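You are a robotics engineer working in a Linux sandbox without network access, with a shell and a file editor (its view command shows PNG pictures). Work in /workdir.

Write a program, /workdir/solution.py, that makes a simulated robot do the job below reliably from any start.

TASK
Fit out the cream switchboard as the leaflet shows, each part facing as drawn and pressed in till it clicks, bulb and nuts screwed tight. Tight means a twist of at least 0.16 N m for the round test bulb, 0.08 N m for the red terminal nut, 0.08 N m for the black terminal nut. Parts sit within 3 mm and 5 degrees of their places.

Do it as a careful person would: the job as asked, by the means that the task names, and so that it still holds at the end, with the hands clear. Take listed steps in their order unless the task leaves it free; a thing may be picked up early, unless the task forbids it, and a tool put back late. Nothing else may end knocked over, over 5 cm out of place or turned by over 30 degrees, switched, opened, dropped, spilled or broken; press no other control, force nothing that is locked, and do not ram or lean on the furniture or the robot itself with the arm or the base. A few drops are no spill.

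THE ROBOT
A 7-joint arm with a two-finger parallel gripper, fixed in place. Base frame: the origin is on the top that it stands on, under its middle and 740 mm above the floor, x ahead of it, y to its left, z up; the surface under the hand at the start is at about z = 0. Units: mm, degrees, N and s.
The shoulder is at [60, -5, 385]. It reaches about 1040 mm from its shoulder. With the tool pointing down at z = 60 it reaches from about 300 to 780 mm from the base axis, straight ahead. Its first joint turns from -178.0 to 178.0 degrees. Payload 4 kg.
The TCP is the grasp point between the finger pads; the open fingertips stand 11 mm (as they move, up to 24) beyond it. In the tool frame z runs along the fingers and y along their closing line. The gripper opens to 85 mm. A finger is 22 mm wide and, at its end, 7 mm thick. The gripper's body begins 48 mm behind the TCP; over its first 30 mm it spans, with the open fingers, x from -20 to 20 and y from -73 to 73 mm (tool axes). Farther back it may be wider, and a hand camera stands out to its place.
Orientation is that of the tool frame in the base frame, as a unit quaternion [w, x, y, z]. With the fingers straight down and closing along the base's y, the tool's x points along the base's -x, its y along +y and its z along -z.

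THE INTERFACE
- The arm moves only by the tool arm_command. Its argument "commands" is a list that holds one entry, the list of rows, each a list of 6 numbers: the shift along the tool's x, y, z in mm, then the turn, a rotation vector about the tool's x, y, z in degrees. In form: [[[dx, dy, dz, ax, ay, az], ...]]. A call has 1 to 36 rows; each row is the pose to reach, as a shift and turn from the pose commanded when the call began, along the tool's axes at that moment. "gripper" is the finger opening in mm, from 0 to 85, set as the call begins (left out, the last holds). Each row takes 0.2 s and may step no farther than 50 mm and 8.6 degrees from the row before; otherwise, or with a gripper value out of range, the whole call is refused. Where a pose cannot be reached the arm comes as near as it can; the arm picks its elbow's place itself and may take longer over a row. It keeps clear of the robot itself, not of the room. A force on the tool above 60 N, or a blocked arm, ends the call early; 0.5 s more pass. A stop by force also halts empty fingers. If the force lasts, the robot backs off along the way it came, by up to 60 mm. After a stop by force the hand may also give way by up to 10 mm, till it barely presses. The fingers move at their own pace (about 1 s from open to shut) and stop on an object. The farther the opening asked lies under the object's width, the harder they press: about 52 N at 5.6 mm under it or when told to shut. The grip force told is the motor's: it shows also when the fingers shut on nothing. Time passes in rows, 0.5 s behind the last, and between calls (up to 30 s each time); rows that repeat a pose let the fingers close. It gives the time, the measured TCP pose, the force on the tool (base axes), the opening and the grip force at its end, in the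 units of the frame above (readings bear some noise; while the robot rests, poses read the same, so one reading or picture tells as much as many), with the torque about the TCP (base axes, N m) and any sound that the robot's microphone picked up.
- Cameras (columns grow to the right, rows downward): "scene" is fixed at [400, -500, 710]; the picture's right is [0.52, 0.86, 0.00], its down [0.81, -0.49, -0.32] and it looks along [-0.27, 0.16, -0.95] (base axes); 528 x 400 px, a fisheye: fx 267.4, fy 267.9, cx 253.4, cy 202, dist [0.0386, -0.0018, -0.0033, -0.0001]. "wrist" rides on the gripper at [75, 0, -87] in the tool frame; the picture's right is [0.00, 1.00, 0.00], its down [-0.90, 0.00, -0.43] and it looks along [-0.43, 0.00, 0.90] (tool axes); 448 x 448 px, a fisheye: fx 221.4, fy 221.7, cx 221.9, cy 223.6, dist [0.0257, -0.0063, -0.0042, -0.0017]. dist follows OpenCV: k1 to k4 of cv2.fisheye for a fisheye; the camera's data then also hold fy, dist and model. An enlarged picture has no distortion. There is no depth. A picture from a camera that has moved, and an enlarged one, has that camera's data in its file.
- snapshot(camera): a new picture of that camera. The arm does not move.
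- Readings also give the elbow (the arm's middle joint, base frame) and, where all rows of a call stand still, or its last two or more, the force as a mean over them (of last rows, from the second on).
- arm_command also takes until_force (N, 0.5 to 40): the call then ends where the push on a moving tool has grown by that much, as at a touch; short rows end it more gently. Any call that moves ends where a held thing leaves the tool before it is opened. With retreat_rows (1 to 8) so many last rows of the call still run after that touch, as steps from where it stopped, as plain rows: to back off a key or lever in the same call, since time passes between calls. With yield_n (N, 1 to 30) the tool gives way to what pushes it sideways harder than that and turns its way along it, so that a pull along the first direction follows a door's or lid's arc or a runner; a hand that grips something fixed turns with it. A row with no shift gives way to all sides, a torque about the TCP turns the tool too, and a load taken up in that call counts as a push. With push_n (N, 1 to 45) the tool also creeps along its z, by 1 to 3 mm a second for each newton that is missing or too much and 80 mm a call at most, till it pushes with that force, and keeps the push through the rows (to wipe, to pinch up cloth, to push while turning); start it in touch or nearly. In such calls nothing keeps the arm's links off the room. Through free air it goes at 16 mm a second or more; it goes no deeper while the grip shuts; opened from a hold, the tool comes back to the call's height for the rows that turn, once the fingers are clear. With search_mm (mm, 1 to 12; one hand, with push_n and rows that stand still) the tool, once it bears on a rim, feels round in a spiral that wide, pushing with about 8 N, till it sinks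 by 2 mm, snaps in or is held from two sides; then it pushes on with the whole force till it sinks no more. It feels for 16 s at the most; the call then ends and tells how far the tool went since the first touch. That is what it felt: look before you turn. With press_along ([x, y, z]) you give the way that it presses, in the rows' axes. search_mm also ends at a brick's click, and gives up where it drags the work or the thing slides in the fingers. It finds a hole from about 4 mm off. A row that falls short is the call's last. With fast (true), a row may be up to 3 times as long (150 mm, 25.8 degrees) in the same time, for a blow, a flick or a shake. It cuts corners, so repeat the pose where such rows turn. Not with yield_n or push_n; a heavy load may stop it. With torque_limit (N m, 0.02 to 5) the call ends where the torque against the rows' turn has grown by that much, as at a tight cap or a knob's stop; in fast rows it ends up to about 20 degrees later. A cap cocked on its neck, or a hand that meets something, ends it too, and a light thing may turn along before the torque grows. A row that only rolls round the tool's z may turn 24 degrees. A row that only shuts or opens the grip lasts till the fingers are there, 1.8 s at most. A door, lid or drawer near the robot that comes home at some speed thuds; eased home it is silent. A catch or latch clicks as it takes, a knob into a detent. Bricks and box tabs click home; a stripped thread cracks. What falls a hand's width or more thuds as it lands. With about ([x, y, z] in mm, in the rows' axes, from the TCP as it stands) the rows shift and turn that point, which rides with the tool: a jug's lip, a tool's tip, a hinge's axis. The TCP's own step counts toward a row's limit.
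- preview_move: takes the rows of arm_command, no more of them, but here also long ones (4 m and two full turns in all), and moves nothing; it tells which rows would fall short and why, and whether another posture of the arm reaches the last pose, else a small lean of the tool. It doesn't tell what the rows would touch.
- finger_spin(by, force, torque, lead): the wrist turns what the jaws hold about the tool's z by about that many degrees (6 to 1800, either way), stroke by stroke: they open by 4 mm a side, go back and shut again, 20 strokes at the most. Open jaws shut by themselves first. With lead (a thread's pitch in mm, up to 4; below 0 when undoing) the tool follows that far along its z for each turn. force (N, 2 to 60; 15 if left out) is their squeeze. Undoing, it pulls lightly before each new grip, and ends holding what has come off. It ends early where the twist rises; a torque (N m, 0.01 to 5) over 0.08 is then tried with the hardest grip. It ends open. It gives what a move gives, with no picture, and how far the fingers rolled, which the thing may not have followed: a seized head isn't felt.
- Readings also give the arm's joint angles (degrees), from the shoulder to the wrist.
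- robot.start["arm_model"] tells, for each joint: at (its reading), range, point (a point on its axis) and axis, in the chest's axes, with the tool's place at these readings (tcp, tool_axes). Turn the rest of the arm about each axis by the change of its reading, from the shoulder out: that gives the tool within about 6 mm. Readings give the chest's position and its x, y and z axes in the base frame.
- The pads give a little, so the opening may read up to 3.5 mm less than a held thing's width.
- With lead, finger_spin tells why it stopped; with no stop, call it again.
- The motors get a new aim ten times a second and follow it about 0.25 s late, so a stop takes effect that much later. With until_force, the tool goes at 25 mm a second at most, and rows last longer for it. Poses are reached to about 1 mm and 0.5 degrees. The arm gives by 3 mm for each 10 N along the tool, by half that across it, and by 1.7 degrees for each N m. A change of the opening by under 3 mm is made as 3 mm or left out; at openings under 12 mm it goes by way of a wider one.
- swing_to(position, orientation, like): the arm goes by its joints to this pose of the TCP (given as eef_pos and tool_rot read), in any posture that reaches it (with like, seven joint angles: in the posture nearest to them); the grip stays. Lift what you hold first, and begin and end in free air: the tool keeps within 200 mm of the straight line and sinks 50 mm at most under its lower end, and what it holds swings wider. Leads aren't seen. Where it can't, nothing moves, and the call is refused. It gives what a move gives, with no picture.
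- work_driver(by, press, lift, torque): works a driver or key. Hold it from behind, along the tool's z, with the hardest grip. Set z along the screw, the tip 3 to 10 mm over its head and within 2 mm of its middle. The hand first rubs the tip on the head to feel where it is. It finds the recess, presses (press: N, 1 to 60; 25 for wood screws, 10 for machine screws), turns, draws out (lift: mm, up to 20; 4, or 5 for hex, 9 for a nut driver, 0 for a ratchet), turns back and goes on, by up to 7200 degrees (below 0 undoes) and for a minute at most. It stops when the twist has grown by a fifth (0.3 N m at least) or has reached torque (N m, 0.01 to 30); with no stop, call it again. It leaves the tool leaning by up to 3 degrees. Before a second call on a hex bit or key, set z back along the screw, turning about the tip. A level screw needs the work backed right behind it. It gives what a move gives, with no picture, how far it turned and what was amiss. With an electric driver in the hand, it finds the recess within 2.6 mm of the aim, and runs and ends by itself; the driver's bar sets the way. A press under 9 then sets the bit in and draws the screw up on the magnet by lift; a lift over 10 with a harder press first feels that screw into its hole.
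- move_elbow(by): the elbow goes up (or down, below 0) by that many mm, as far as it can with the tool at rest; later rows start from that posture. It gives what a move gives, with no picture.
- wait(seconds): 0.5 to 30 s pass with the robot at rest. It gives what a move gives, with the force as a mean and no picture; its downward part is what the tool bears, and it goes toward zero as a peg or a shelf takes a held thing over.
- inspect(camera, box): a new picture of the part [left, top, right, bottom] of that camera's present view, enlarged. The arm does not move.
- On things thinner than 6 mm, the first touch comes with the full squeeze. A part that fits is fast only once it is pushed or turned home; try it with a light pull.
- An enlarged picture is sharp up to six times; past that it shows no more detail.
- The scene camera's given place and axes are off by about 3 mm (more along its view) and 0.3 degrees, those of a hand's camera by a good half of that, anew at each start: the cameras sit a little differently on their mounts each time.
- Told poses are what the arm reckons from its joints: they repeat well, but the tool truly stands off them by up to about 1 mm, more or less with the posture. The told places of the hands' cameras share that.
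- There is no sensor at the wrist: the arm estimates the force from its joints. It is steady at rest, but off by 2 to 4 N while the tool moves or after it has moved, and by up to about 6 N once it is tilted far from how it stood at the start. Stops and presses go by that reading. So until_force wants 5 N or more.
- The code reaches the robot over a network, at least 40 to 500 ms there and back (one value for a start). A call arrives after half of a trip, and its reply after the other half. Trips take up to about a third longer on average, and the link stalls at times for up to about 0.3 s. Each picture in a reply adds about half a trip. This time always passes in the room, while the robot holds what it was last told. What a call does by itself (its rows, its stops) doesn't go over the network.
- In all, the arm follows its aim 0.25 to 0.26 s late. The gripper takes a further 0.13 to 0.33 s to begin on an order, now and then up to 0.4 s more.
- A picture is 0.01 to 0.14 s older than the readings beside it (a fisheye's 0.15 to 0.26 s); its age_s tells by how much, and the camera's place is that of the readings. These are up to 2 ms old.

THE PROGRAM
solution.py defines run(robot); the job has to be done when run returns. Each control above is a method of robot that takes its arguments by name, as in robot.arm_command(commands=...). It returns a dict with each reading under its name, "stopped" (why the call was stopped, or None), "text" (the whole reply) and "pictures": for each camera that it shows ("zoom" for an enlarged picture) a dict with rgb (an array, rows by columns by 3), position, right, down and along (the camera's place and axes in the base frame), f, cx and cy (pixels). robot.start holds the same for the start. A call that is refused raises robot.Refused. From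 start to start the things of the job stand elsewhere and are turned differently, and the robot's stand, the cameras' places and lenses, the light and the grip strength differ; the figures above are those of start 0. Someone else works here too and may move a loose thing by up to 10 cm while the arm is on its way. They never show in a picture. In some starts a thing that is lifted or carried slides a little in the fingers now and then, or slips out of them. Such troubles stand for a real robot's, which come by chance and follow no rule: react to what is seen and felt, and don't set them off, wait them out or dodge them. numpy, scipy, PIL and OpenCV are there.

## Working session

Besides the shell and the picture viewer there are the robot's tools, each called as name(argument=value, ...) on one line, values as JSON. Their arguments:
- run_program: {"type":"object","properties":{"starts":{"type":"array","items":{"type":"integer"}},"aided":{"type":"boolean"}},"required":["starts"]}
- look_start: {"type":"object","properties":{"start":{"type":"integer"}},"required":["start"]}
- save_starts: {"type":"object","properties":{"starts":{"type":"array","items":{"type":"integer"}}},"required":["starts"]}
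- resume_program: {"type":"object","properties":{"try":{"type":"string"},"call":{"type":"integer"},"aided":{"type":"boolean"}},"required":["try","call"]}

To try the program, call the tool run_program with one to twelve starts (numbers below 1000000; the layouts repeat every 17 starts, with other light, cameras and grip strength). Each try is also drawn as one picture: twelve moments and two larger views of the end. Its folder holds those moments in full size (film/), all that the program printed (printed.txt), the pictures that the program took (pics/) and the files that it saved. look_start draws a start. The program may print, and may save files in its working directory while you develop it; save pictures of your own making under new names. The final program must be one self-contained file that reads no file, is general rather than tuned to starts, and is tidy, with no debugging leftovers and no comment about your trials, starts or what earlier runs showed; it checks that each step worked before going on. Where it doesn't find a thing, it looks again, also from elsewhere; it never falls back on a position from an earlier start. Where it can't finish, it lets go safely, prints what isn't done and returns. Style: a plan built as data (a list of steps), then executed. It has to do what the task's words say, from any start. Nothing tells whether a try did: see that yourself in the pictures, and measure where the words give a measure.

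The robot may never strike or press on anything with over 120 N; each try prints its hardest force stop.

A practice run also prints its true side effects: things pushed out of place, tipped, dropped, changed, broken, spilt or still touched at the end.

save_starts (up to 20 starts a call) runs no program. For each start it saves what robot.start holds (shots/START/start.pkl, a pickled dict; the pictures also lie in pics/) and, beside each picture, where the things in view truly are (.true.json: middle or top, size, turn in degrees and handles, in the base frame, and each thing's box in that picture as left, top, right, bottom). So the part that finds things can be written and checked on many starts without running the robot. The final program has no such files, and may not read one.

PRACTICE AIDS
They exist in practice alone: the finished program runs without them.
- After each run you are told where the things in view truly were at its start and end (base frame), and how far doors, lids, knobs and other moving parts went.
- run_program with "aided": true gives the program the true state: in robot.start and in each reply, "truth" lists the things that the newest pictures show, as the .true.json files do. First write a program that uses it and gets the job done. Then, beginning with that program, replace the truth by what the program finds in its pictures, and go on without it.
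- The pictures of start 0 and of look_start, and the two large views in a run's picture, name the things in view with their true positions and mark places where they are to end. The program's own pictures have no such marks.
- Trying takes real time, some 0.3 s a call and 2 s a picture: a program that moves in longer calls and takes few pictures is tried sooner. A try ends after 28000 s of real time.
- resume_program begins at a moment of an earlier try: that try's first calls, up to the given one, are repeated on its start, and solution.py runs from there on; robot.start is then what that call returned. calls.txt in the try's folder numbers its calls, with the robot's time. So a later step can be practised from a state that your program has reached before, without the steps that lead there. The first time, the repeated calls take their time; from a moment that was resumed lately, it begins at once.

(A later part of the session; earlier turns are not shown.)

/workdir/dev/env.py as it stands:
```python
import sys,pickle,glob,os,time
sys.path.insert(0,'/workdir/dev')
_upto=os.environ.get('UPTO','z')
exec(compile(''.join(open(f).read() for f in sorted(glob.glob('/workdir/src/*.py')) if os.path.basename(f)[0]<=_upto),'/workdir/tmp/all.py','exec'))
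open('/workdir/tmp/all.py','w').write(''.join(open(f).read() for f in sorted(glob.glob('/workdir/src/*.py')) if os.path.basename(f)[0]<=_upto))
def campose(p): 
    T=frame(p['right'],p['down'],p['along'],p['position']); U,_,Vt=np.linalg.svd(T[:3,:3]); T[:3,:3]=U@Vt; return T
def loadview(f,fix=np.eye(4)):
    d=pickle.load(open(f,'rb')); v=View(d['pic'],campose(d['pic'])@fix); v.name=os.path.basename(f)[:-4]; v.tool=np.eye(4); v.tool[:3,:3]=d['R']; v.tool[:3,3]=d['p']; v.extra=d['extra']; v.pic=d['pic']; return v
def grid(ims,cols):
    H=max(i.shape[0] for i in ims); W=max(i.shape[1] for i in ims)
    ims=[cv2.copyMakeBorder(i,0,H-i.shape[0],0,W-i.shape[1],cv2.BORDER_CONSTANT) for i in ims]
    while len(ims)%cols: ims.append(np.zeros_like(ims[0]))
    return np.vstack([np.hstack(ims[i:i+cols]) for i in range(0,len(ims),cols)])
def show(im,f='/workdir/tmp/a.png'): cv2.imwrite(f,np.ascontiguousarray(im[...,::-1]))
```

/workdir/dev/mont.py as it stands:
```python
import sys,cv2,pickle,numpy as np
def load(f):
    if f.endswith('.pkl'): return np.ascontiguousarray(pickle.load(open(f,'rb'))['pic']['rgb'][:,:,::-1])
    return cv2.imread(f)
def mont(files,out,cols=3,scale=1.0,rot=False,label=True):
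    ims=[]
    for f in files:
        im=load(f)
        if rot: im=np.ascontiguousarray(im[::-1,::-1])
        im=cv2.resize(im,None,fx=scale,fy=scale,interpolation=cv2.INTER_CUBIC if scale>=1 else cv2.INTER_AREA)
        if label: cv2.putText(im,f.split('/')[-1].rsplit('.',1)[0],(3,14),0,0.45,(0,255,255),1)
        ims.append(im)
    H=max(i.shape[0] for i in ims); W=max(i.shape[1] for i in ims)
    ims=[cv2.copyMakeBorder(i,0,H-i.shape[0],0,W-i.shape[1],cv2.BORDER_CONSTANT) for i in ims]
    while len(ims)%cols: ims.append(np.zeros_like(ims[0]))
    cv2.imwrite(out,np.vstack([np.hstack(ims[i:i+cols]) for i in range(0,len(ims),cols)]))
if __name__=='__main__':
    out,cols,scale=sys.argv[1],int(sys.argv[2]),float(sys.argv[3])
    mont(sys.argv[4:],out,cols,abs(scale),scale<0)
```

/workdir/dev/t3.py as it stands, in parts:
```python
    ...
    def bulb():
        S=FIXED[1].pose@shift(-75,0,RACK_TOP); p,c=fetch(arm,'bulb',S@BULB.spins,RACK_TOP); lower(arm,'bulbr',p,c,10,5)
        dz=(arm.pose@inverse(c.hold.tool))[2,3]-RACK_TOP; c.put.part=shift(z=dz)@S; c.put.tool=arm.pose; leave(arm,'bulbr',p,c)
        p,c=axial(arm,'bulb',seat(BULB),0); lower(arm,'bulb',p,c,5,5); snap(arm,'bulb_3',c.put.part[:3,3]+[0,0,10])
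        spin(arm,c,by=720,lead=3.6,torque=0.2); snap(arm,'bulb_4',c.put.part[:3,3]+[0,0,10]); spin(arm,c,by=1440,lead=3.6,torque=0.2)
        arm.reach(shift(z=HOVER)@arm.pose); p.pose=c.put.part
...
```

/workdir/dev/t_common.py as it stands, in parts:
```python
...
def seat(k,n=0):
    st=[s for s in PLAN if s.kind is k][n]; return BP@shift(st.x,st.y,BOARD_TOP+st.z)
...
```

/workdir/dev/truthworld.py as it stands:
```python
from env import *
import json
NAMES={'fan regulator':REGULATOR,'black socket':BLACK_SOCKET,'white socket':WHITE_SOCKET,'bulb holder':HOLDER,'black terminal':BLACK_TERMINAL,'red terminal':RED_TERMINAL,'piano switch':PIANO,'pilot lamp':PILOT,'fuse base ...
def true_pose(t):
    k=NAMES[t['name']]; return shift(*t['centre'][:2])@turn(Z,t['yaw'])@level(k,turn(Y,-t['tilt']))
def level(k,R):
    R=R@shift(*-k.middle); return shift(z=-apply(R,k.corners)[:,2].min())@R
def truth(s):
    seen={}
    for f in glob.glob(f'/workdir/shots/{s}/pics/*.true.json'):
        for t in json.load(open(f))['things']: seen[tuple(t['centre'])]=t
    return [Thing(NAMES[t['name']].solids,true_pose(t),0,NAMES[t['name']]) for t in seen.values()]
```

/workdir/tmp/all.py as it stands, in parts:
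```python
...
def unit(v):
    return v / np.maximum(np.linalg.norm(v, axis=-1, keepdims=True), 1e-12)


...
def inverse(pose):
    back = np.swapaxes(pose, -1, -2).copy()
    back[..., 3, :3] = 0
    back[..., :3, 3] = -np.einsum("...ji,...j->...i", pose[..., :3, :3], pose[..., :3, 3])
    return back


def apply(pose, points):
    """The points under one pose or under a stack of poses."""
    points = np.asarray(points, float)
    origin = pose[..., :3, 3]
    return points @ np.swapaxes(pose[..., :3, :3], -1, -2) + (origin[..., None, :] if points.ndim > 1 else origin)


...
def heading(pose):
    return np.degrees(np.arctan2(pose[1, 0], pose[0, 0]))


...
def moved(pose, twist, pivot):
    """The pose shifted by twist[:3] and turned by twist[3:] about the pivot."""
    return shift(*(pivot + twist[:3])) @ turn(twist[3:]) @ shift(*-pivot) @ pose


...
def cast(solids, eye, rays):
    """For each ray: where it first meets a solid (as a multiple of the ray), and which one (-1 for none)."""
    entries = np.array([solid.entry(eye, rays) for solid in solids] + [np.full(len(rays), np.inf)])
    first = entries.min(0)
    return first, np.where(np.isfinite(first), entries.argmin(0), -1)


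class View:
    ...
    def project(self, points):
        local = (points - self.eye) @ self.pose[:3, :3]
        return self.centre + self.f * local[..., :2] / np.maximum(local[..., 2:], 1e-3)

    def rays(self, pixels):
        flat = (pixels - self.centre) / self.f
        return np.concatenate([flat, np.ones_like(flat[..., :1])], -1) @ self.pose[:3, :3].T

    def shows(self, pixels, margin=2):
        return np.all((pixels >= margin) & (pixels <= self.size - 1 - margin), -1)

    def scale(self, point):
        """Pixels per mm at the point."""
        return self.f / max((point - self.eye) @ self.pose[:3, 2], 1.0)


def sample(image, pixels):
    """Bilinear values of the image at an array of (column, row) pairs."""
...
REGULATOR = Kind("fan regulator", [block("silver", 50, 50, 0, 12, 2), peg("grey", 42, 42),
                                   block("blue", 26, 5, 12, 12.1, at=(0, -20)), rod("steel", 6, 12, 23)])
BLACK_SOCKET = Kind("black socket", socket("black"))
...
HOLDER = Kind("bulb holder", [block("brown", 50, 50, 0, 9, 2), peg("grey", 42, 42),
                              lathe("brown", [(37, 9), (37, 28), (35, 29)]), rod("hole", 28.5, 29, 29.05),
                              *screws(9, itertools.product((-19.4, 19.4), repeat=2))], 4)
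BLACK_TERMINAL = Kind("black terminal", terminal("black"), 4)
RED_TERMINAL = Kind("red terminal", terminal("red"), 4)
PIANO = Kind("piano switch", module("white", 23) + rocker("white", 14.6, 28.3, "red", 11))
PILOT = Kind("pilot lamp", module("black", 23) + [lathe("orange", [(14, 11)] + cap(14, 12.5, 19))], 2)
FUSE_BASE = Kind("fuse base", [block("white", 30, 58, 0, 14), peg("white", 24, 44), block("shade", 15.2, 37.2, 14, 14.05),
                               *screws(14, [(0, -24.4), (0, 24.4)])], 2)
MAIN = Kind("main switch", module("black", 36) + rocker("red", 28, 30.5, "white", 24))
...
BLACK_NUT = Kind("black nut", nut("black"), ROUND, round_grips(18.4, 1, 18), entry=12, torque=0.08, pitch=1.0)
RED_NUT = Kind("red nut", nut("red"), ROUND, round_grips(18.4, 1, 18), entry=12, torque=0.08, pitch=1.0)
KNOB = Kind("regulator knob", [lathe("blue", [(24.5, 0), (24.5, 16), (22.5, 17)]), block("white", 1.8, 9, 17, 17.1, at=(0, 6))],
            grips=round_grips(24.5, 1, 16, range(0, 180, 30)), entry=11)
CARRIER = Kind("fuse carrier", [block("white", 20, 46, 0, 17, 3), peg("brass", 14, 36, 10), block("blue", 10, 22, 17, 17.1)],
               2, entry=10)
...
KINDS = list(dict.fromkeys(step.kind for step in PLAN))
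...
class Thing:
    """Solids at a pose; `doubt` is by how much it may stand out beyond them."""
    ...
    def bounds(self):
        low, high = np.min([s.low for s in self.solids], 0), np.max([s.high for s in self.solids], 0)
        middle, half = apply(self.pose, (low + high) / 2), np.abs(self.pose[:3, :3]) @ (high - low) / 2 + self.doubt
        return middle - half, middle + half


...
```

resume_program(try="016_start0", call=262, aided=true)

```text
start 0: the program ran to its end; ended at 886 s after 186 calls; force stops 0; side effects: none; picture: runs/020_start0/film.png
truly, at the start (base frame, mm): red terminal middle [421.0, 619.0, 10.0], turned -23.0 degrees; black terminal middle [517.0, 466.0, 10.0], turned 70.0 degrees; bulb holder middle [127.0, 333.0, 22.0], turned -67.0 degrees; white socket middle [418.0, -5.0, 15.0], turned -150.0 degrees; black socket middle [316.0, -193.0, 15.0], turned -28.0 degrees; fan regulator middle [391.0, -324.0, 19.0], turned -37.0 degrees; main switch middle [433.0, 176.0, 16.0], turned 74.0 degrees; fuse base middle [276.0, 591.0, 14.0], turned -38.0 degrees; pilot lamp middle [440.0, 248.0, 12.0], turned 22.0 degrees; piano switch middle [348.0, -103.0, 12.0], turned -119.0 degrees; piano switch middle [252.0, -111.0, 12.0], turned 29.0 degrees; piano switch middle [170.0, -121.0, 16.0], turned -123.0 degrees; piano switch middle [154.0, -218.0, 12.0], turned 95.0 degrees; fuse carrier middle [201.0, 428.0, 10.0], turned -33.0 degrees; regulator knob middle [414.0, -117.0, 9.0], turned 40.0 degrees; red terminal nut middle [518.0, -183.0, 10.0], turned 167.0 degrees
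truly, at the end (base frame, mm): red terminal middle [336.0, 285.0, 49.0], turned 90.0 degrees; black terminal middle [286.0, 285.0, 49.0], turned 90.0 degrees; bulb holder middle [310.0, 222.0, 53.0], turned -90.0 degrees; white socket middle [310.0, 156.0, 46.0], turned -90.0 degrees; black socket middle [316.0, -193.0, 15.0], turned -28.0 degrees; fan regulator middle [310.0, 28.0, 50.0], turned -90.0 degrees; main switch middle [433.0, 176.0, 16.0], turned 74.0 degrees; fuse base middle [216.0, 221.0, 45.0], turned -90.0 degrees; pilot lamp middle [440.0, 248.0, 12.0], turned 22.0 degrees; piano switch middle [216.0, 23.0, 47.0], turned -90.0 degrees; piano switch middle [252.0, -111.0, 12.0], turned 29.0 degrees; piano switch middle [170.0, -121.0, 16.0], turned -123.0 degrees; piano switch middle [154.0, -218.0, 12.0], turned 95.0 degrees; fuse carrier middle [216.0, 221.0, 63.0], turned 90.0 degrees; regulator knob middle [310.0, 28.0, 66.0], turned -91.0 degrees; red terminal nut middle [336.0, 285.0, 65.0], turned 54.0 degrees
86.0, 87.5] tilt 0.4 [ 66.  46.  29. 117. -47.  29. -91.] dt 49 None 720.0 5 None
spin [1800, 1, 0.2] [335.7, 285.4, 84.9] tilt 0.6 [  76.   51.   44.  118.  -62.   37. -160.] dt 60 None 800.0 5 None
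spin [1800, 1, 0.2] [336.5, 285.1, 82.9] tilt 0.4 [ 55.  44.  13. 117. -25.  22. -59.] dt 65 the twist at the wrist rose to the torque asked for 631.0 6 None
== lamp w44 hold 1.4 pick 0.4 (-18) put 0.6 (-18)
grip [232.3, 347.0, 31.1] F [-0.3  0.3  0.2] T [0.1, -0.14, 0.01] gap 44.1 t 641.7 |  | {}
== lamp w44 hold 1.3 pick 0.7 (-36) put 1.0 (54)
grip [386.1, -97.1, 29.9] F [1.1 1.6 0.5] T [-0.15, -0.05, 0.15] gap 44.1 t 683.4 |  | {}
set [0.8 0.5 0.8] [380.8, -109.3, 31.0] F [1.4 2.  0.6] T [-0.14, -0.03, 0.23] gap 44.1 t 703.3 | stopped in row 7: FORCE's line, as far along as the tool got | {}
== lamp w40 hold 1.8 pick 0.1 (-6) put 0.4 (-6)
grip [382.3, -99.9, 43.8] F [0.6 1.3 1. ] T [-0.32, -0.07, 0.03] gap 39.9 t 726.2 |  | {}
down [-0.6  0.6  1.9] [311.6, 156.0, 92.4] F [ 0.6 -0.6  1.4] T [0.04, 0.08, -0.02] gap 39.9 t 740.1 | stopped in row 13: FORCE's line, as far along as the tool got | {}
push15 [-0.6  0.6  1.8] [311.6, 156.0, 92.3] F [-0.4 -0.2 13.7] T [0.05, 0.15, -0.02] gap 39.9 t 742.6 |  | {}
push25 [-0.5  0.7  1.6] [311.7, 156.1, 92.1] F [-1.3 -0.8 24.3] T [0.06, 0.17, -0.02] gap 39.9 t 745.2 |  | {}
push35 [-0.9  0.9  0.7] [311.3, 156.3, 91.2] F [-3.3 -0.5 33.6] T [-0.1, 0.27, -0.01] gap 39.9 t 747.7 |  | {'heard': 'snap'}
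== bt w20 hold 2.2 pick 0.5 (-6) put 0.4 (-6)
HOP [ 28.  30.  -0. 129.  -6.  27. -23.] [ 36.  43.  -0.  97.  -5.  40. -88.] [ 37.  43.   1.  96.  -6.  40. -86.] dq 65 dt 10.6
grip [516.4, 463.0, 31.9] F [0.  0.5 0.5] T [-0.14, -0.04, -0.03] gap 20.1 t 776.0 |  | {}
== bt w20 hold 2.5 pick 1.1 (-30) put 1.2 (60)
grip [392.6, -103.9, 31.3] F [1.3 1.8 0.8] T [-0.2, -0.11, 0.29] gap 20.1 t 812.1 |  | {}
set [ 0.2  0.  -0.3] [380.2, -120.6, 30.6] F [ 1.7 -0.4  3.9] T [0.06, 0.03, 0.4] gap 20.1 t 831.7 |  | {}
== bt w20 hold 1.9 pick 0.5 (0) put 1.1 (0)
grip [379.9, -99.9, 41.7] F [0.9 0.7 2.3] T [-0.15, 0.15, -0.03] gap 20.1 t 853.0 |  | {}
down [0.  0.6 1.2] [286.0, 285.0, 73.9] F [1.2 2.1 1.9] T [-0.16, 0.12, 0.08] gap 20.1 t 875.9 | stopped in row 15: FORCE's line, as far along as the tool got | {}
push15 [0.3 1.1 1. ] [286.3, 285.5, 73.7] F [ 0.   0.4 14.1] T [-0.19, 0.17, 0.08] gap 20.1 t 878.4 |  | {}
push25 [-0.1  1.   0. ] [285.9, 285.4, 72.7] F [-1.2 -1.6 23.8] T [-0.27, 0.17, 0.06] gap 20.1 t 881.0 |  | {'heard': 'snap'}
```

```bash
cd /workdir && cut -c1-170 runs/020_start0/printed.txt | head -22
```

```text
== rn 1.2 1.2
grip [518.1, -183.2, 27.9] F [-0.7  0.1  0. ] T [-0.03, -0.04, -0.05] gap 18.2 t 427.1 |  | {}
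down [0.  0.5 7.1] [336.0, 284.9, 89.5] F [-0.9  0.3  1.3] T [0.02, -0.28, 0.03] gap 17.9 t 448.6 | stopped in row 9: FORCE's line, as far along as the tool got | {}
spin [720, 1, 0.2] [336.1, 286.0, 87.5] tilt 0.4 [ 66.  46.  29. 117. -47.  29. -91.] dt 49 None 720.0 5 None
spin [1800, 1, 0.2] [335.7, 285.4, 84.9] tilt 0.6 [  76.   51.   44.  118.  -62.   37. -160.] dt 60 None 800.0 5 None
spin [1800, 1, 0.2] [336.5, 285.1, 82.9] tilt 0.4 [ 55.  44.  13. 117. -25.  22. -59.] dt 65 the twist at the wrist rose to the torque asked for 631.0 6 None
== lamp w44 hold 1.4 pick 0.4 (-18) put 0.6 (-18)
grip [232.3, 347.0, 31.1] F [-0.3  0.3  0.2] T [0.1, -0.14, 0.01] gap 44.1 t 641.7 |  | {}
== lamp w44 hold 1.3 pick 0.7 (-36) put 1.0 (54)
grip [386.1, -97.1, 29.9] F [1.1 1.6 0.5] T [-0.15, -0.05, 0.15] gap 44.1 t 683.4 |  | {}
set [0.8 0.5 0.8] [380.8, -109.3, 31.0] F [1.4 2.  0.6] T [-0.14, -0.03, 0.23] gap 44.1 t 703.3 | stopped in row 7: FORCE's line, as far along as the tool got | {}
== lamp w40 hold 1.8 pick 0.1 (-6) put 0.4 (-6)
grip [382.3, -99.9, 43.8] F [0.6 1.3 1. ] T [-0.32, -0.07, 0.03] gap 39.9 t 726.2 |  | {}
down [-0.6  0.6  1.9] [311.6, 156.0, 92.4] F [ 0.6 -0.6  1.4] T [0.04, 0.08, -0.02] gap 39.9 t 740.1 | stopped in row 13: FORCE's line, as far along as the tool got | {}
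push15 [-0.6  0.6  1.8] [311.6, 156.0, 92.3] F [-0.4 -0.2 13.7] T [0.05, 0.15, -0.02] gap 39.9 t 742.6 |  | {}
push25 [-0.5  0.7  1.6] [311.7, 156.1, 92.1] F [-1.3 -0.8 24.3] T [0.06, 0.17, -0.02] gap 39.9 t 745.2 |  | {}
push35 [-0.9  0.9  0.7] [311.3, 156.3, 91.2] F [-3.3 -0.5 33.6] T [-0.1, 0.27, -0.01] gap 39.9 t 747.7 |  | {'heard': 'snap'}
== bt w20 hold 2.2 pick 0.5 (-6) put 0.4 (-6)
HOP [ 28.  30.  -0. 129.  -6.  27. -23.] [ 36.  43.  -0.  97.  -5.  40. -88.] [ 37.  43.   1.  96.  -6.  40. -86.] dq 65 dt 10.6
grip [516.4, 463.0, 31.9] F [0.  0.5 0.5] T [-0.14, -0.04, -0.03] gap 20.1 t 776.0 |  | {}
== bt w20 hold 2.5 pick 1.1 (-30) put 1.2 (60)
grip [392.6, -103.9, 31.3] F [1.3 1.8 0.8] T [-0.2, -0.11, 0.29] gap 20.1 t 812.1 |  | {}
```

```bash
cd /workdir
cat > dev/sv.py <<'E'
from truthworld import *
SURV={0:'008_start0',9:'008_start9',**{s:f'009_start{s}' for s in (1,2,3,4,5,6,7,8,10,11,12,13)}}
def tiles(s): return [loadview(f) for f in sorted(glob.glob(f'/workdir/runs/{SURV[s]}/t*.pkl'))]
def crop(v,P,half=42,n=112):
    c=v.project(P); k=half*v.scale(P)*2/n; M=np.array([[k,0,c[0]-k*n/2],[0,k,c[1]-k*n/2]])
    return cv2.warpAffine(v.rgb.astype(np.uint8),M,(n,n),flags=cv2.INTER_CUBIC|cv2.WARP_INVERSE_MAP)
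if __name__=='__main__':
    ims=[]
    for s in (0,1,2,4,5,7,8,9,10,12):
        vs=tiles(s); T=truth(s); row=[]
        for k in (BLACK_SOCKET,BLACK_TERMINAL,BLACK_NUT,PILOT,MAIN,HOLDER,RED_TERMINAL,RED_NUT,KNOB,REGULATOR,PIANO,FUSE_BASE,CARRIER):
            t=[t for t in T if t.kind is k]
            if not t: row.append(np.zeros((112,112,3),np.uint8)); continue
            P=apply(t[0].pose,k.middle); v=min(vs,key=lambda v:np.abs(v.project(P)-224).max()); row.append(crop(v,P))
        ims+=row; print(s,round(v.scale(P),2),end='; ')
    show(grid(ims,13))
E
cd dev; export OMP_NUM_THREADS=1 OPENBLAS_NUM_THREADS=1; python3 sv.py
```

```text
0 1.58; 1 1.35; 2 1.38; 4 1.2; 5 1.2; 7 1.1; 8 1.39; 9 1.38; 10 1.4; 12 1.08; 
```

View /workdir/tmp/a.png

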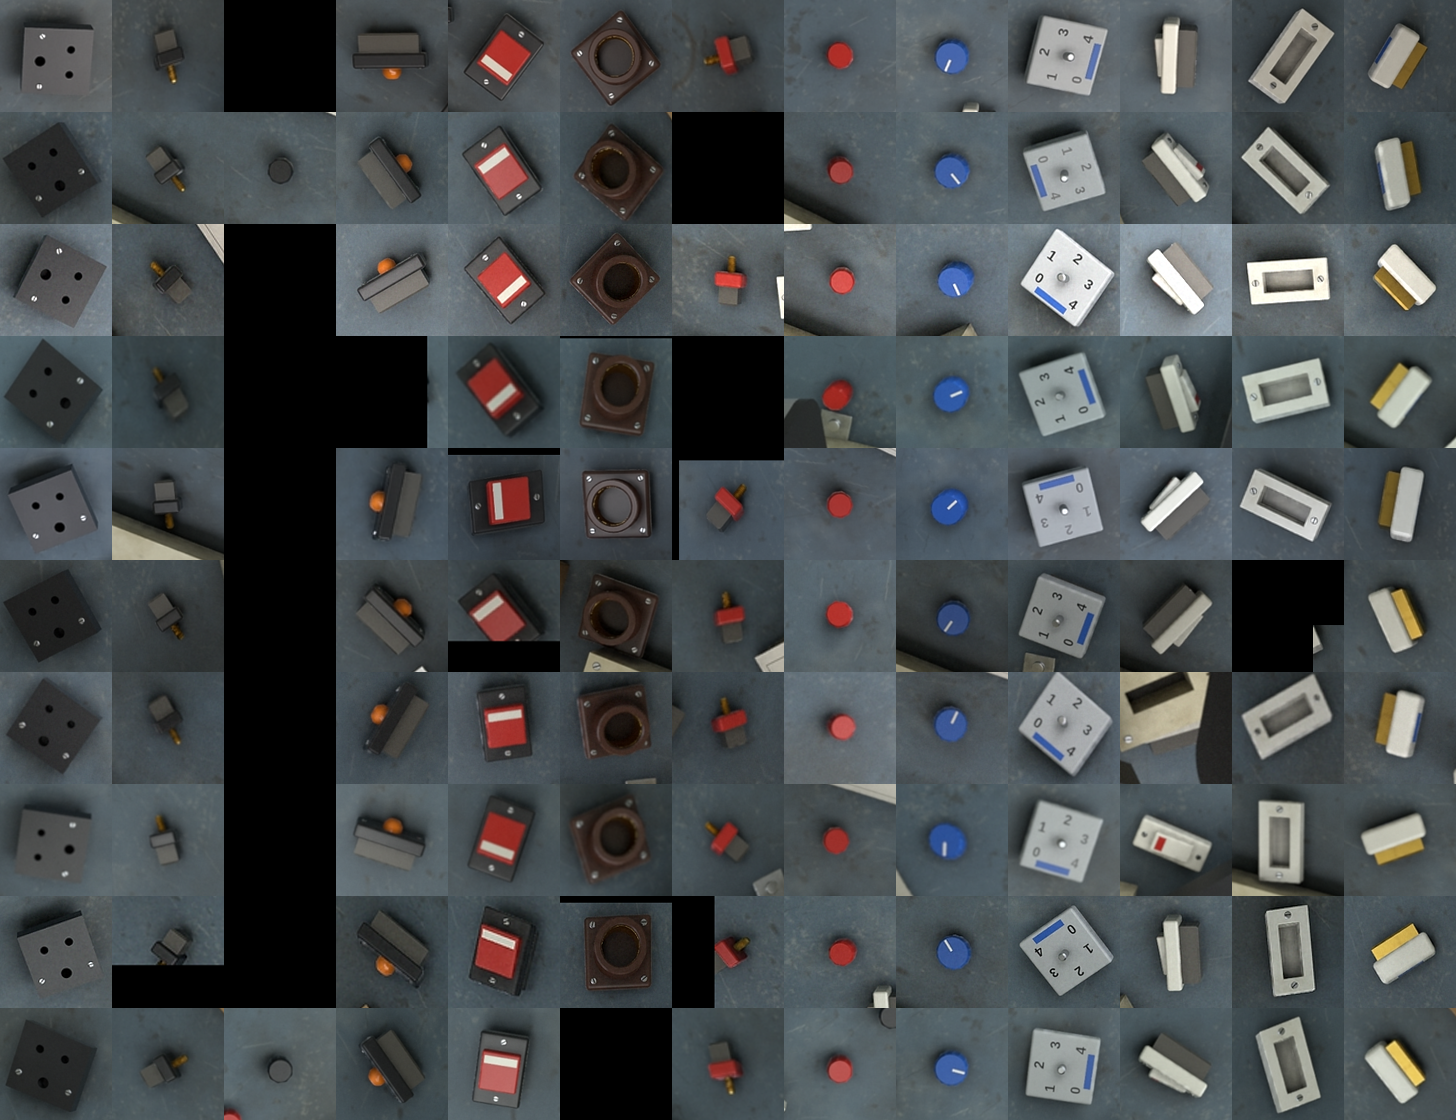

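```bash
cd /workdir && cat > src/c_vision.py <<'E'


# ---------------------------------------------------------------------------------------------------------------------
# Seeing
# ---------------------------------------------------------------------------------------------------------------------

def trace(things, eye, rays):
    """For each ray from the eye: the multiple of it at which it meets a thing (inf if never), and the paint there."""
    first, paints = np.full(len(rays), np.inf), np.full(len(rays), "", "U8")
    ways = unit(rays)
    for thing in things:
        low, high = thing.bounds()
        middle = (low + high) / 2 - eye
        near = np.flatnonzero(middle @ middle - (ways @ middle) ** 2 < np.sum((high - low) ** 2) / 4)
        if len(near):
            depth, which = cast(thing.solids, apply(inverse(thing.pose), eye), rays[near] @ thing.pose[:3, :3])
            nearer = depth < first[near]
            first[near[nearer]] = depth[nearer]
            paints[near[nearer]] = np.array([solid.paint for solid in thing.solids])[which[nearer]]
    return first, paints


def outline(thing, view, others=(), spacing=5.0):
    """Points on the visible outlines of a thing's solids, with their pixels and the outward normals in the picture."""
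    eye = apply(inverse(thing.pose), view.eye)
    points, outward, normals, paints = [], [], [], []
    for solid in thing.solids:
        pixels = view.project(apply(thing.pose, solid.points))
        ring = cv2.convexHull(pixels.astype(np.float32), returnPoints=False)[:, 0]
        sides = pixels[np.roll(ring, -1)] - pixels[ring]
        lengths = np.minimum(np.linalg.norm(sides, axis=1), 3000) + 1e-6
        at = np.arange(spacing / 2, lengths.sum(), spacing)
        side = np.minimum(np.searchsorted(np.cumsum(lengths), at), len(ring) - 1)
        share = 1 - (np.cumsum(lengths)[side] - at) / lengths[side]
        a, b = solid.points[ring[side]], solid.points[np.roll(ring, -1)[side]]
        out = unit(np.cross(b - a, a - eye))
        out *= np.sign(np.sum(out * (a - solid.points.mean(0)), 1))[:, None]
        points.append(a + share[:, None] * (b - a) + solid.bevel * out)
        outward.append(out)
        normals.append(unit(sides[side][:, ::-1] * (1, -1)))
        paints += [solid.paint] * len(at)
    points, outward, normals = (np.concatenate(rows) for rows in (points, outward, normals))
    keep = np.flatnonzero(view.shows(view.project(apply(thing.pose, points)), 6))
    points, outward, normals, paints = points[keep], outward[keep], normals[keep], np.array(paints, "U8")[keep]
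    depth, which = cast(thing.solids, eye, points + 0.3 * outward - eye)
    behind = np.array([solid.paint for solid in thing.solids] + [""])[which]
    keep = ((depth - 1) * np.linalg.norm(points - eye, axis=1) > -1.0) & (behind != paints)
    points = apply(thing.pose, points)
    for side in (-1.5, 1.5):
        beside = points + side * outward @ thing.pose[:3, :3].T - view.eye
        keep &= (trace(others, view.eye, beside)[0] - 1) * np.linalg.norm(beside, axis=1) > -3
    return points[keep], view.project(points[keep]), normals[keep]


def nearest_edges(view, pixels, normals, reach):
    """For each pixel: how far along its normal the likeliest edge lies (px), and how clear that edge is (0 to 1)."""
    steps = np.arange(-reach - 1.5, reach + 1.6, 0.5)
    along = normals[:, ::-1] * (1, -1)
    profile = np.mean([sample(view.smooth, (pixels + k * along)[:, None] + steps[:, None] * normals[:, None])
                       for k in (-2, 0, 2)], 0)
    slope, steps = np.linalg.norm(profile[:, 4:] - profile[:, :-4], axis=2), steps[2:-2]
    before, middle, after = slope[:, :-2], slope[:, 1:-1], slope[:, 2:]
    clearness = np.where((middle >= before) & (middle > after), middle ** 2 / (middle ** 2 + EDGE_CONTRAST ** 2), 0)
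    best = np.argmax(clearness * middle ** 0.5 * np.exp(-1.4 * (steps[1:-1] / reach) ** 2), 1)
    pick = np.arange(len(pixels)), best
    vertex = 0.25 * (before - after)[pick] / np.minimum((before - 2 * middle + after)[pick], -1e-6)
    return steps[1:-1][best] + np.clip(vertex, -0.5, 0.5), clearness[pick]


def edge_equations(thing, view, others, reach, pivot):
    """Weighted linear equations for a twist of the thing about the pivot, and one of the camera in its own axes."""
    points, pixels, normals = outline(thing, view, others)
    reach = np.clip(reach * view.scale(pivot), 2.5, 30)
    offsets, clearness = nearest_edges(view, pixels, normals, reach)
    local = apply(inverse(view.pose), points)
    pull = np.column_stack([normals, -np.sum(normals * local[:, :2], 1) / local[:, 2]]) * view.f / local[:, 2:]
    push = pull @ view.pose[:3, :3].T
    rows = np.hstack([push, np.radians(np.cross(points - pivot, push)), -pull, -np.radians(np.cross(local, pull))])
    return rows, offsets, clearness, np.full(len(rows), reach / 3)


def solve(equations, doubts, prior):
    """The robust solution of stacked edge equations for unknowns that are expected at `prior`, give or take `doubts`."""
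    rows, offsets, clearness, spread = (np.concatenate(parts) for parts in zip(*equations))
    answer = np.zeros(len(doubts))
    for narrowing in (2, 1.4, 1, 0.7, 0.7, 0.7):
        weights = clearness / (1 + ((offsets - rows @ answer) / (narrowing * spread)) ** 2) ** 2 / (3 * spread) ** 2
        answer = np.linalg.solve(rows.T * weights @ rows + np.diag(doubts ** -2.0), rows.T @ (weights * offsets) + prior / doubts ** 2)
    return answer


def refine(thing, sights, doubts, axes=np.eye(4), reaches=(3, 1.5, 0.8)):
    """The thing moved so that its outlines lie on the edges in the sights (views, each with what may hide it).

    `doubts` are those of its shift and turn along the given axes; `reaches` are how far (mm) edges are sought.
    """
    pivot = np.mean(thing.bounds(), 0)
    basis = np.kron(np.eye(2), axes[:3, :3])
    start, twist = thing.pose, np.zeros(6)
    for reach in reaches:
        equations = [edge_equations(thing, view, others, reach, pivot + basis[:3, :3] @ twist[:3]) for view, others in sights]
        twist += solve([(rows[:, :6] @ basis, *rest) for rows, *rest in equations], np.asarray(doubts, float), -twist)
        thing = replace(thing, pose=moved(start, basis @ twist, pivot))
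    return thing


EDGE_CONTRAST = 6.0
ON_TOP = (10, 10, 0.01, 0.01, 0.01, 20)
E
cat > dev/stats.py <<'E'
from sv import *
def dots(th,v,others=(),im=None,k=1):
    if im is None: im=cv2.resize(v.rgb.astype(np.uint8),None,fx=k,fy=k,interpolation=cv2.INTER_CUBIC)
    for p in outline(th,v,others,3)[1]:
        q=np.round((p+.5)*k-.5).astype(int); im[q[1],q[0]]=(0,255,0)
    return im
if __name__=='__main__':
  out=[]; ims=[]
  for s in sorted(SURV):
    vs=tiles(s); res=[]
    for t in truth(s):
        P=apply(t.pose,t.kind.middle); v=min(vs,key=lambda v:np.abs(v.project(P)-224).max())
        if not v.shows(v.project(P),55): continue
        t0=time.time(); r=refine(t,[(v,())],ON_TOP,reaches=(5,3,1.5,.8)); dt=time.time()-t0
        d=apply(r.pose,t.kind.middle)-P; res.append((*d[:2],heading(r.pose@inverse(t.pose))))
        out.append((s,v.name,t.kind.name,r.pose))
        if s in (2,9):
            c=(v.project(P)*2).astype(int); ims.append(cv2.copyMakeBorder(dots(r,v,k=2),120,120,120,120,0)[c[1]+20:c[1]+220,c[0]+20:c[0]+220])
    res=np.array(res); print(s,len(res),np.median(np.abs(res),0).round(1),np.abs(res).max(0).round(1),'%.3f'%dt)
  pickle.dump(out,open('/workdir/tmp/fits.pkl','wb')); show(grid(ims,7))
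E
cd dev; export OMP_NUM_THREADS=1 OPENBLAS_NUM_THREADS=1; python3 stats.py
```

```text
0 16 [1.  0.5 0.4] [2.3 1.4 2.8] 0.002
1 16 [0.8 0.7 0.3] [3.1 2.1 0.6] 0.003
2 16 [1.1 0.8 0.3] [3.8 3.4 2.3] 0.003
3 14 [1.5 1.  0.3] [4.7 2.6 2.9] 0.002
4 14 [0.8 1.  0.3] [1.5 1.6 2. ] 0.003
5 14 [0.3 1.  0.3] [1.6 1.9 2.2] 0.003
6 14 [0.8 0.7 0.3] [1.7 1.5 4.3] 0.003
7 14 [0.4 0.8 0.4] [1.6 1.6 1.5] 0.003
8 16 [1.5 1.7 0.5] [4.1 4.2 1.8] 0.003
9 16 [1.6 1.7 0.5] [3.9 3.3 4.5] 0.003
10 14 [0.5 0.9 0.4] [1.9 2.7 1.6] 0.003
11 16 [0.8 1.2 0.5] [4.6 3.9 4. ] 0.003
12 16 [1.5 0.9 0.4] [3.  3.5 2.4] 0.002
13 13 [0.8 0.8 0.3] [2.6 2.1 2.2] 0.003
```

View /workdir/tmp/a.png

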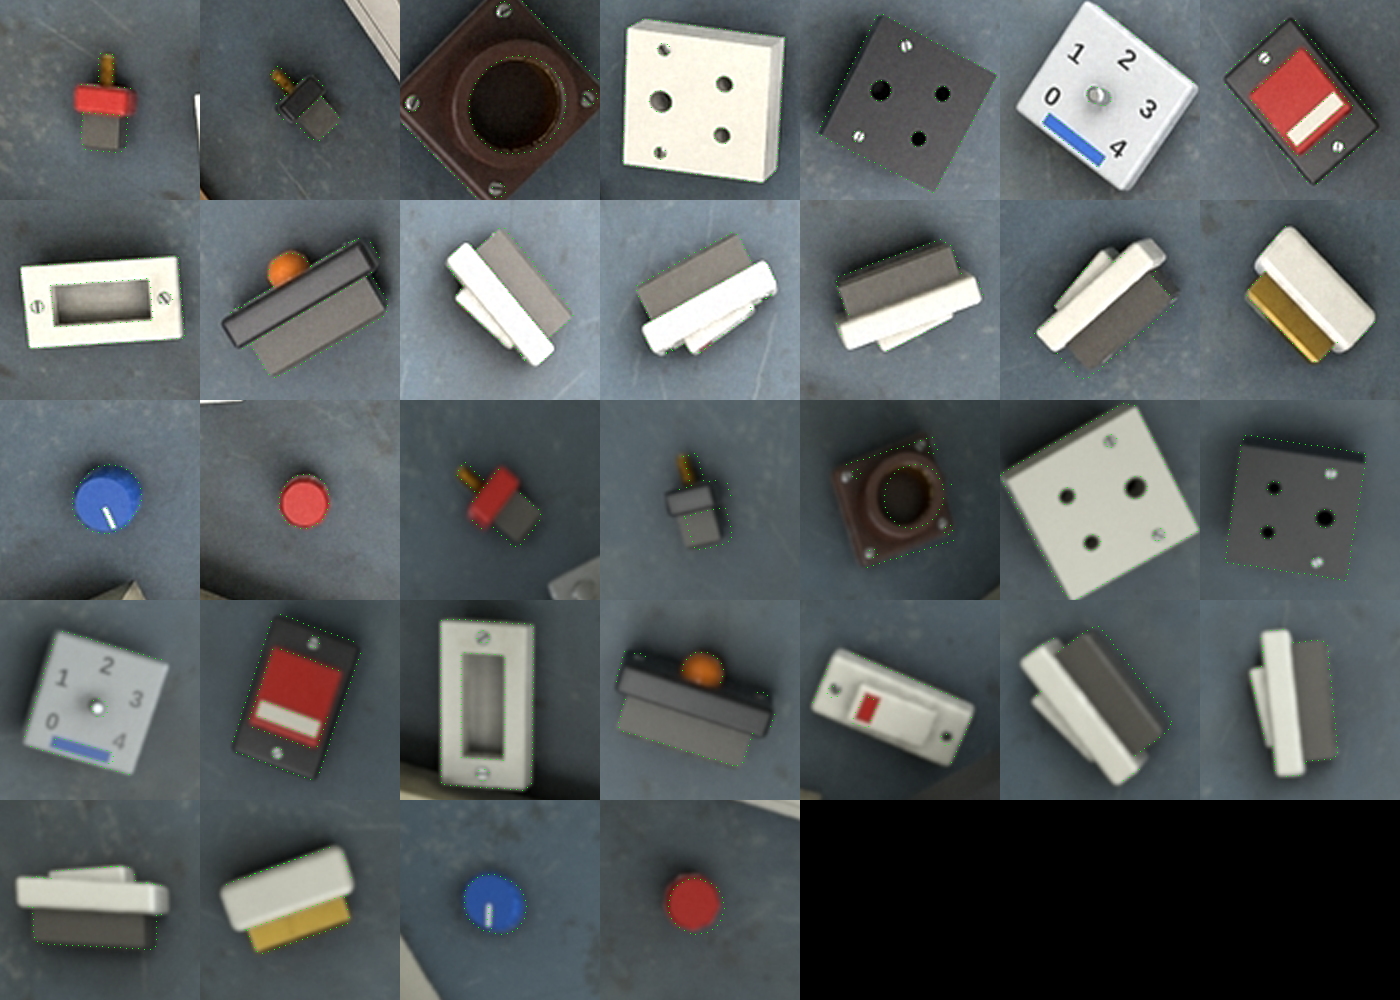

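```bash
cd /workdir/dev && cat > stats2.py <<'E'
from sv import *
fits=pickle.load(open('/workdir/tmp/fits.pkl','rb')); V={}; rows={}
t0=time.time(); p0=time.process_time()
for s,vn,kn,pose in fits:
    if s not in V: V={s:{v.name:v for v in tiles(s)}}
    v=V[s][vn]; k=[k for k in KINDS if k.name==kn][0]; th=Thing(k.solids,pose,0,k); P=apply(pose,k.middle); c=v.project(P); r=int(60*v.scale(P))
    g=np.stack(np.meshgrid(np.arange(-r,r+1),np.arange(-r,r+1)),-1)+c.round(); ok=v.shows(g)
    pa=trace([th],v.eye,v.rays(g.reshape(-1,2)))[1].reshape(g.shape[:2]); L=np.log(sample(v.smooth,g)+6)
    bg=cv2.erode(((pa=='')&ok).astype(np.uint8),np.ones((5,5)))>0
    tab=np.median(L[bg],0)
    if tab[2]-tab[0]<0: continue
    for p in set(pa.ravel()):
        m=cv2.erode(((pa==p)&ok).astype(np.uint8),np.ones((3,3)))>0
        if p=='': m=bg&(cv2.dilate((pa!='').astype(np.uint8),np.ones((25,25)))>0)
        if m.sum()>4: x=L[m]; x=x[np.random.randint(len(x),size=200)]; rows.setdefault(p or 'table',[]).append((s,x,tab))
print(time.time()-t0,time.process_time()-p0)
pickle.dump(rows,open('/workdir/tmp/cols.pkl','wb'))
M=np.array([[1/3,1/3,1/3],[1,-1,0],[-.5,-.5,1]])
q=lambda x:' '.join('%5.2f'%u for u in np.percentile(x,[3,16,50,84,97]))
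print('tab',*[q(np.array([t for _,_,t in rows['table']])@M[i]) for i in range(3)],sep=' | ')
for p,r in rows.items():
    A=np.concatenate([x for _,x,_ in r])@M.T; R=np.concatenate([x-t for _,x,t in r])@M.T
    print('%-7s'%p,'L',q(R[:,0]),'| a',q(A[:,1]),'| b',q(A[:,2]),'| da',q(R[:,1]),'| db',q(R[:,2]))
E
export OMP_NUM_THREADS=1 OPENBLAS_NUM_THREADS=1; time python3 stats2.py
```

```text
2.0834929943084717 2.0831573949999997
tab |  4.21  4.36  4.53  4.67  4.82 | -0.17 -0.14 -0.11 -0.08 -0.04 |  0.03  0.06  0.10  0.13  0.16
table   L -0.66 -0.28 -0.09  0.01  0.08 | a -0.17 -0.14 -0.10 -0.07 -0.02 | b  0.00  0.05  0.10  0.13  0.16 | da -0.03 -0.01  0.01  0.02  0.05 | db -0.07 -0.03 -0.00  0.02  0.04
red     L -0.98 -0.53 -0.16  0.06  0.71 | a  0.04  0.48  0.88  1.16  1.24 | b -0.78 -0.71 -0.51 -0.25 -0.08 | da  0.11  0.60  0.97  1.26  1.35 | db -0.87 -0.80 -0.59 -0.36 -0.19
grey    L -0.52 -0.17 -0.07  0.01  0.13 | a -0.06 -0.01  0.02  0.04  0.09 | b -0.14 -0.10 -0.08 -0.04  0.01 | da  0.04  0.11  0.13  0.15  0.16 | db -0.23 -0.21 -0.17 -0.14 -0.07
brass   L -1.03 -0.73 -0.35  0.41  0.67 | a -0.08  0.14  0.22  0.37  0.48 | b -1.45 -1.20 -0.87 -0.51  0.06 | da  0.03  0.25  0.34  0.46  0.56 | db -1.53 -1.27 -0.95 -0.62 -0.04
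black   L -0.92 -0.68 -0.43 -0.13  0.02 | a -0.12 -0.05 -0.01  0.02  0.12 | b -0.11 -0.04 -0.00  0.03  0.10 | da  0.01  0.07  0.10  0.12  0.23 | db -0.21 -0.13 -0.10 -0.06 -0.01
hole    L -2.66 -2.10 -1.12 -0.43 -0.00 | a -0.07 -0.02  0.03  0.23  0.49 | b -0.90 -0.31 -0.10  0.01  0.07 | da  0.05  0.09  0.14  0.34  0.61 | db -0.99 -0.40 -0.22 -0.09 -0.03
brown   L -1.09 -0.77 -0.47 -0.12  0.13 | a -0.05  0.11  0.24  0.33  0.41 | b -0.44 -0.35 -0.25 -0.11  0.03 | da  0.07  0.22  0.35  0.44  0.53 | db -0.52 -0.44 -0.34 -0.20 -0.06
steel   L -0.47  0.08  0.43  0.65  0.82 | a -0.06 -0.03 -0.00  0.04  0.21 | b -0.23 -0.08 -0.02  0.02  0.04 | da  0.06  0.08  0.10  0.13  0.33 | db -0.31 -0.17 -0.12 -0.09 -0.05
white   L -0.12  0.56  0.77  0.85  0.93 | a -0.04 -0.01  0.00  0.03  0.10 | b -0.18 -0.09 -0.06 -0.04 -0.00 | da  0.07  0.10  0.12  0.14  0.20 | db -0.24 -0.19 -0.17 -0.14 -0.10
silver  L  0.13  0.45  0.54  0.60  0.64 | a -0.08 -0.04 -0.03 -0.00  0.04 | b -0.05 -0.01  0.01  0.03  0.06 | da  0.06  0.07  0.09  0.10  0.11 | db -0.11 -0.11 -0.10 -0.07 -0.06
blue    L -0.37 -0.06  0.03  0.15  0.21 | a -0.59 -0.50 -0.36 -0.23 -0.16 | b  0.32  0.50  0.68  0.82  0.92 | da -0.45 -0.39 -0.26 -0.13 -0.02 | db  0.19  0.41  0.58  0.72  0.77
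shade   L -0.31  0.03  0.30  0.46  0.65 | a -0.04 -0.01  0.00  0.04  0.09 | b -0.14 -0.11 -0.07 -0.04 -0.02 | da  0.09  0.10  0.12  0.14  0.16 | db -0.22 -0.20 -0.16 -0.14 -0.11
orange  L -0.57 -0.39 -0.12  0.26  0.47 | a  0.01  0.49  0.57  0.61  0.63 | b -1.46 -1.31 -1.11 -0.80 -0.01 | da  0.16  0.61  0.68  0.71  0.73 | db -1.54 -1.40 -1.21 -0.90 -0.13
real	0m2.427s
user	0m2.225s
sys	0m0.200s
```

```bash
cd /workdir && python3 dev/mont.py tmp/a.png 4 0.8 runs/008_start0/{over,leaf}.pkl runs/009_start1/{over,leaf}.pkl runs/009_start3/{over,leaf}.pkl runs/009_start6/{over,leaf}.pkl runs/009_start11/{over,leaf}.pkl runs/009_start13/{over,leaf}.pkl && echo ok
```

```text
ok
```

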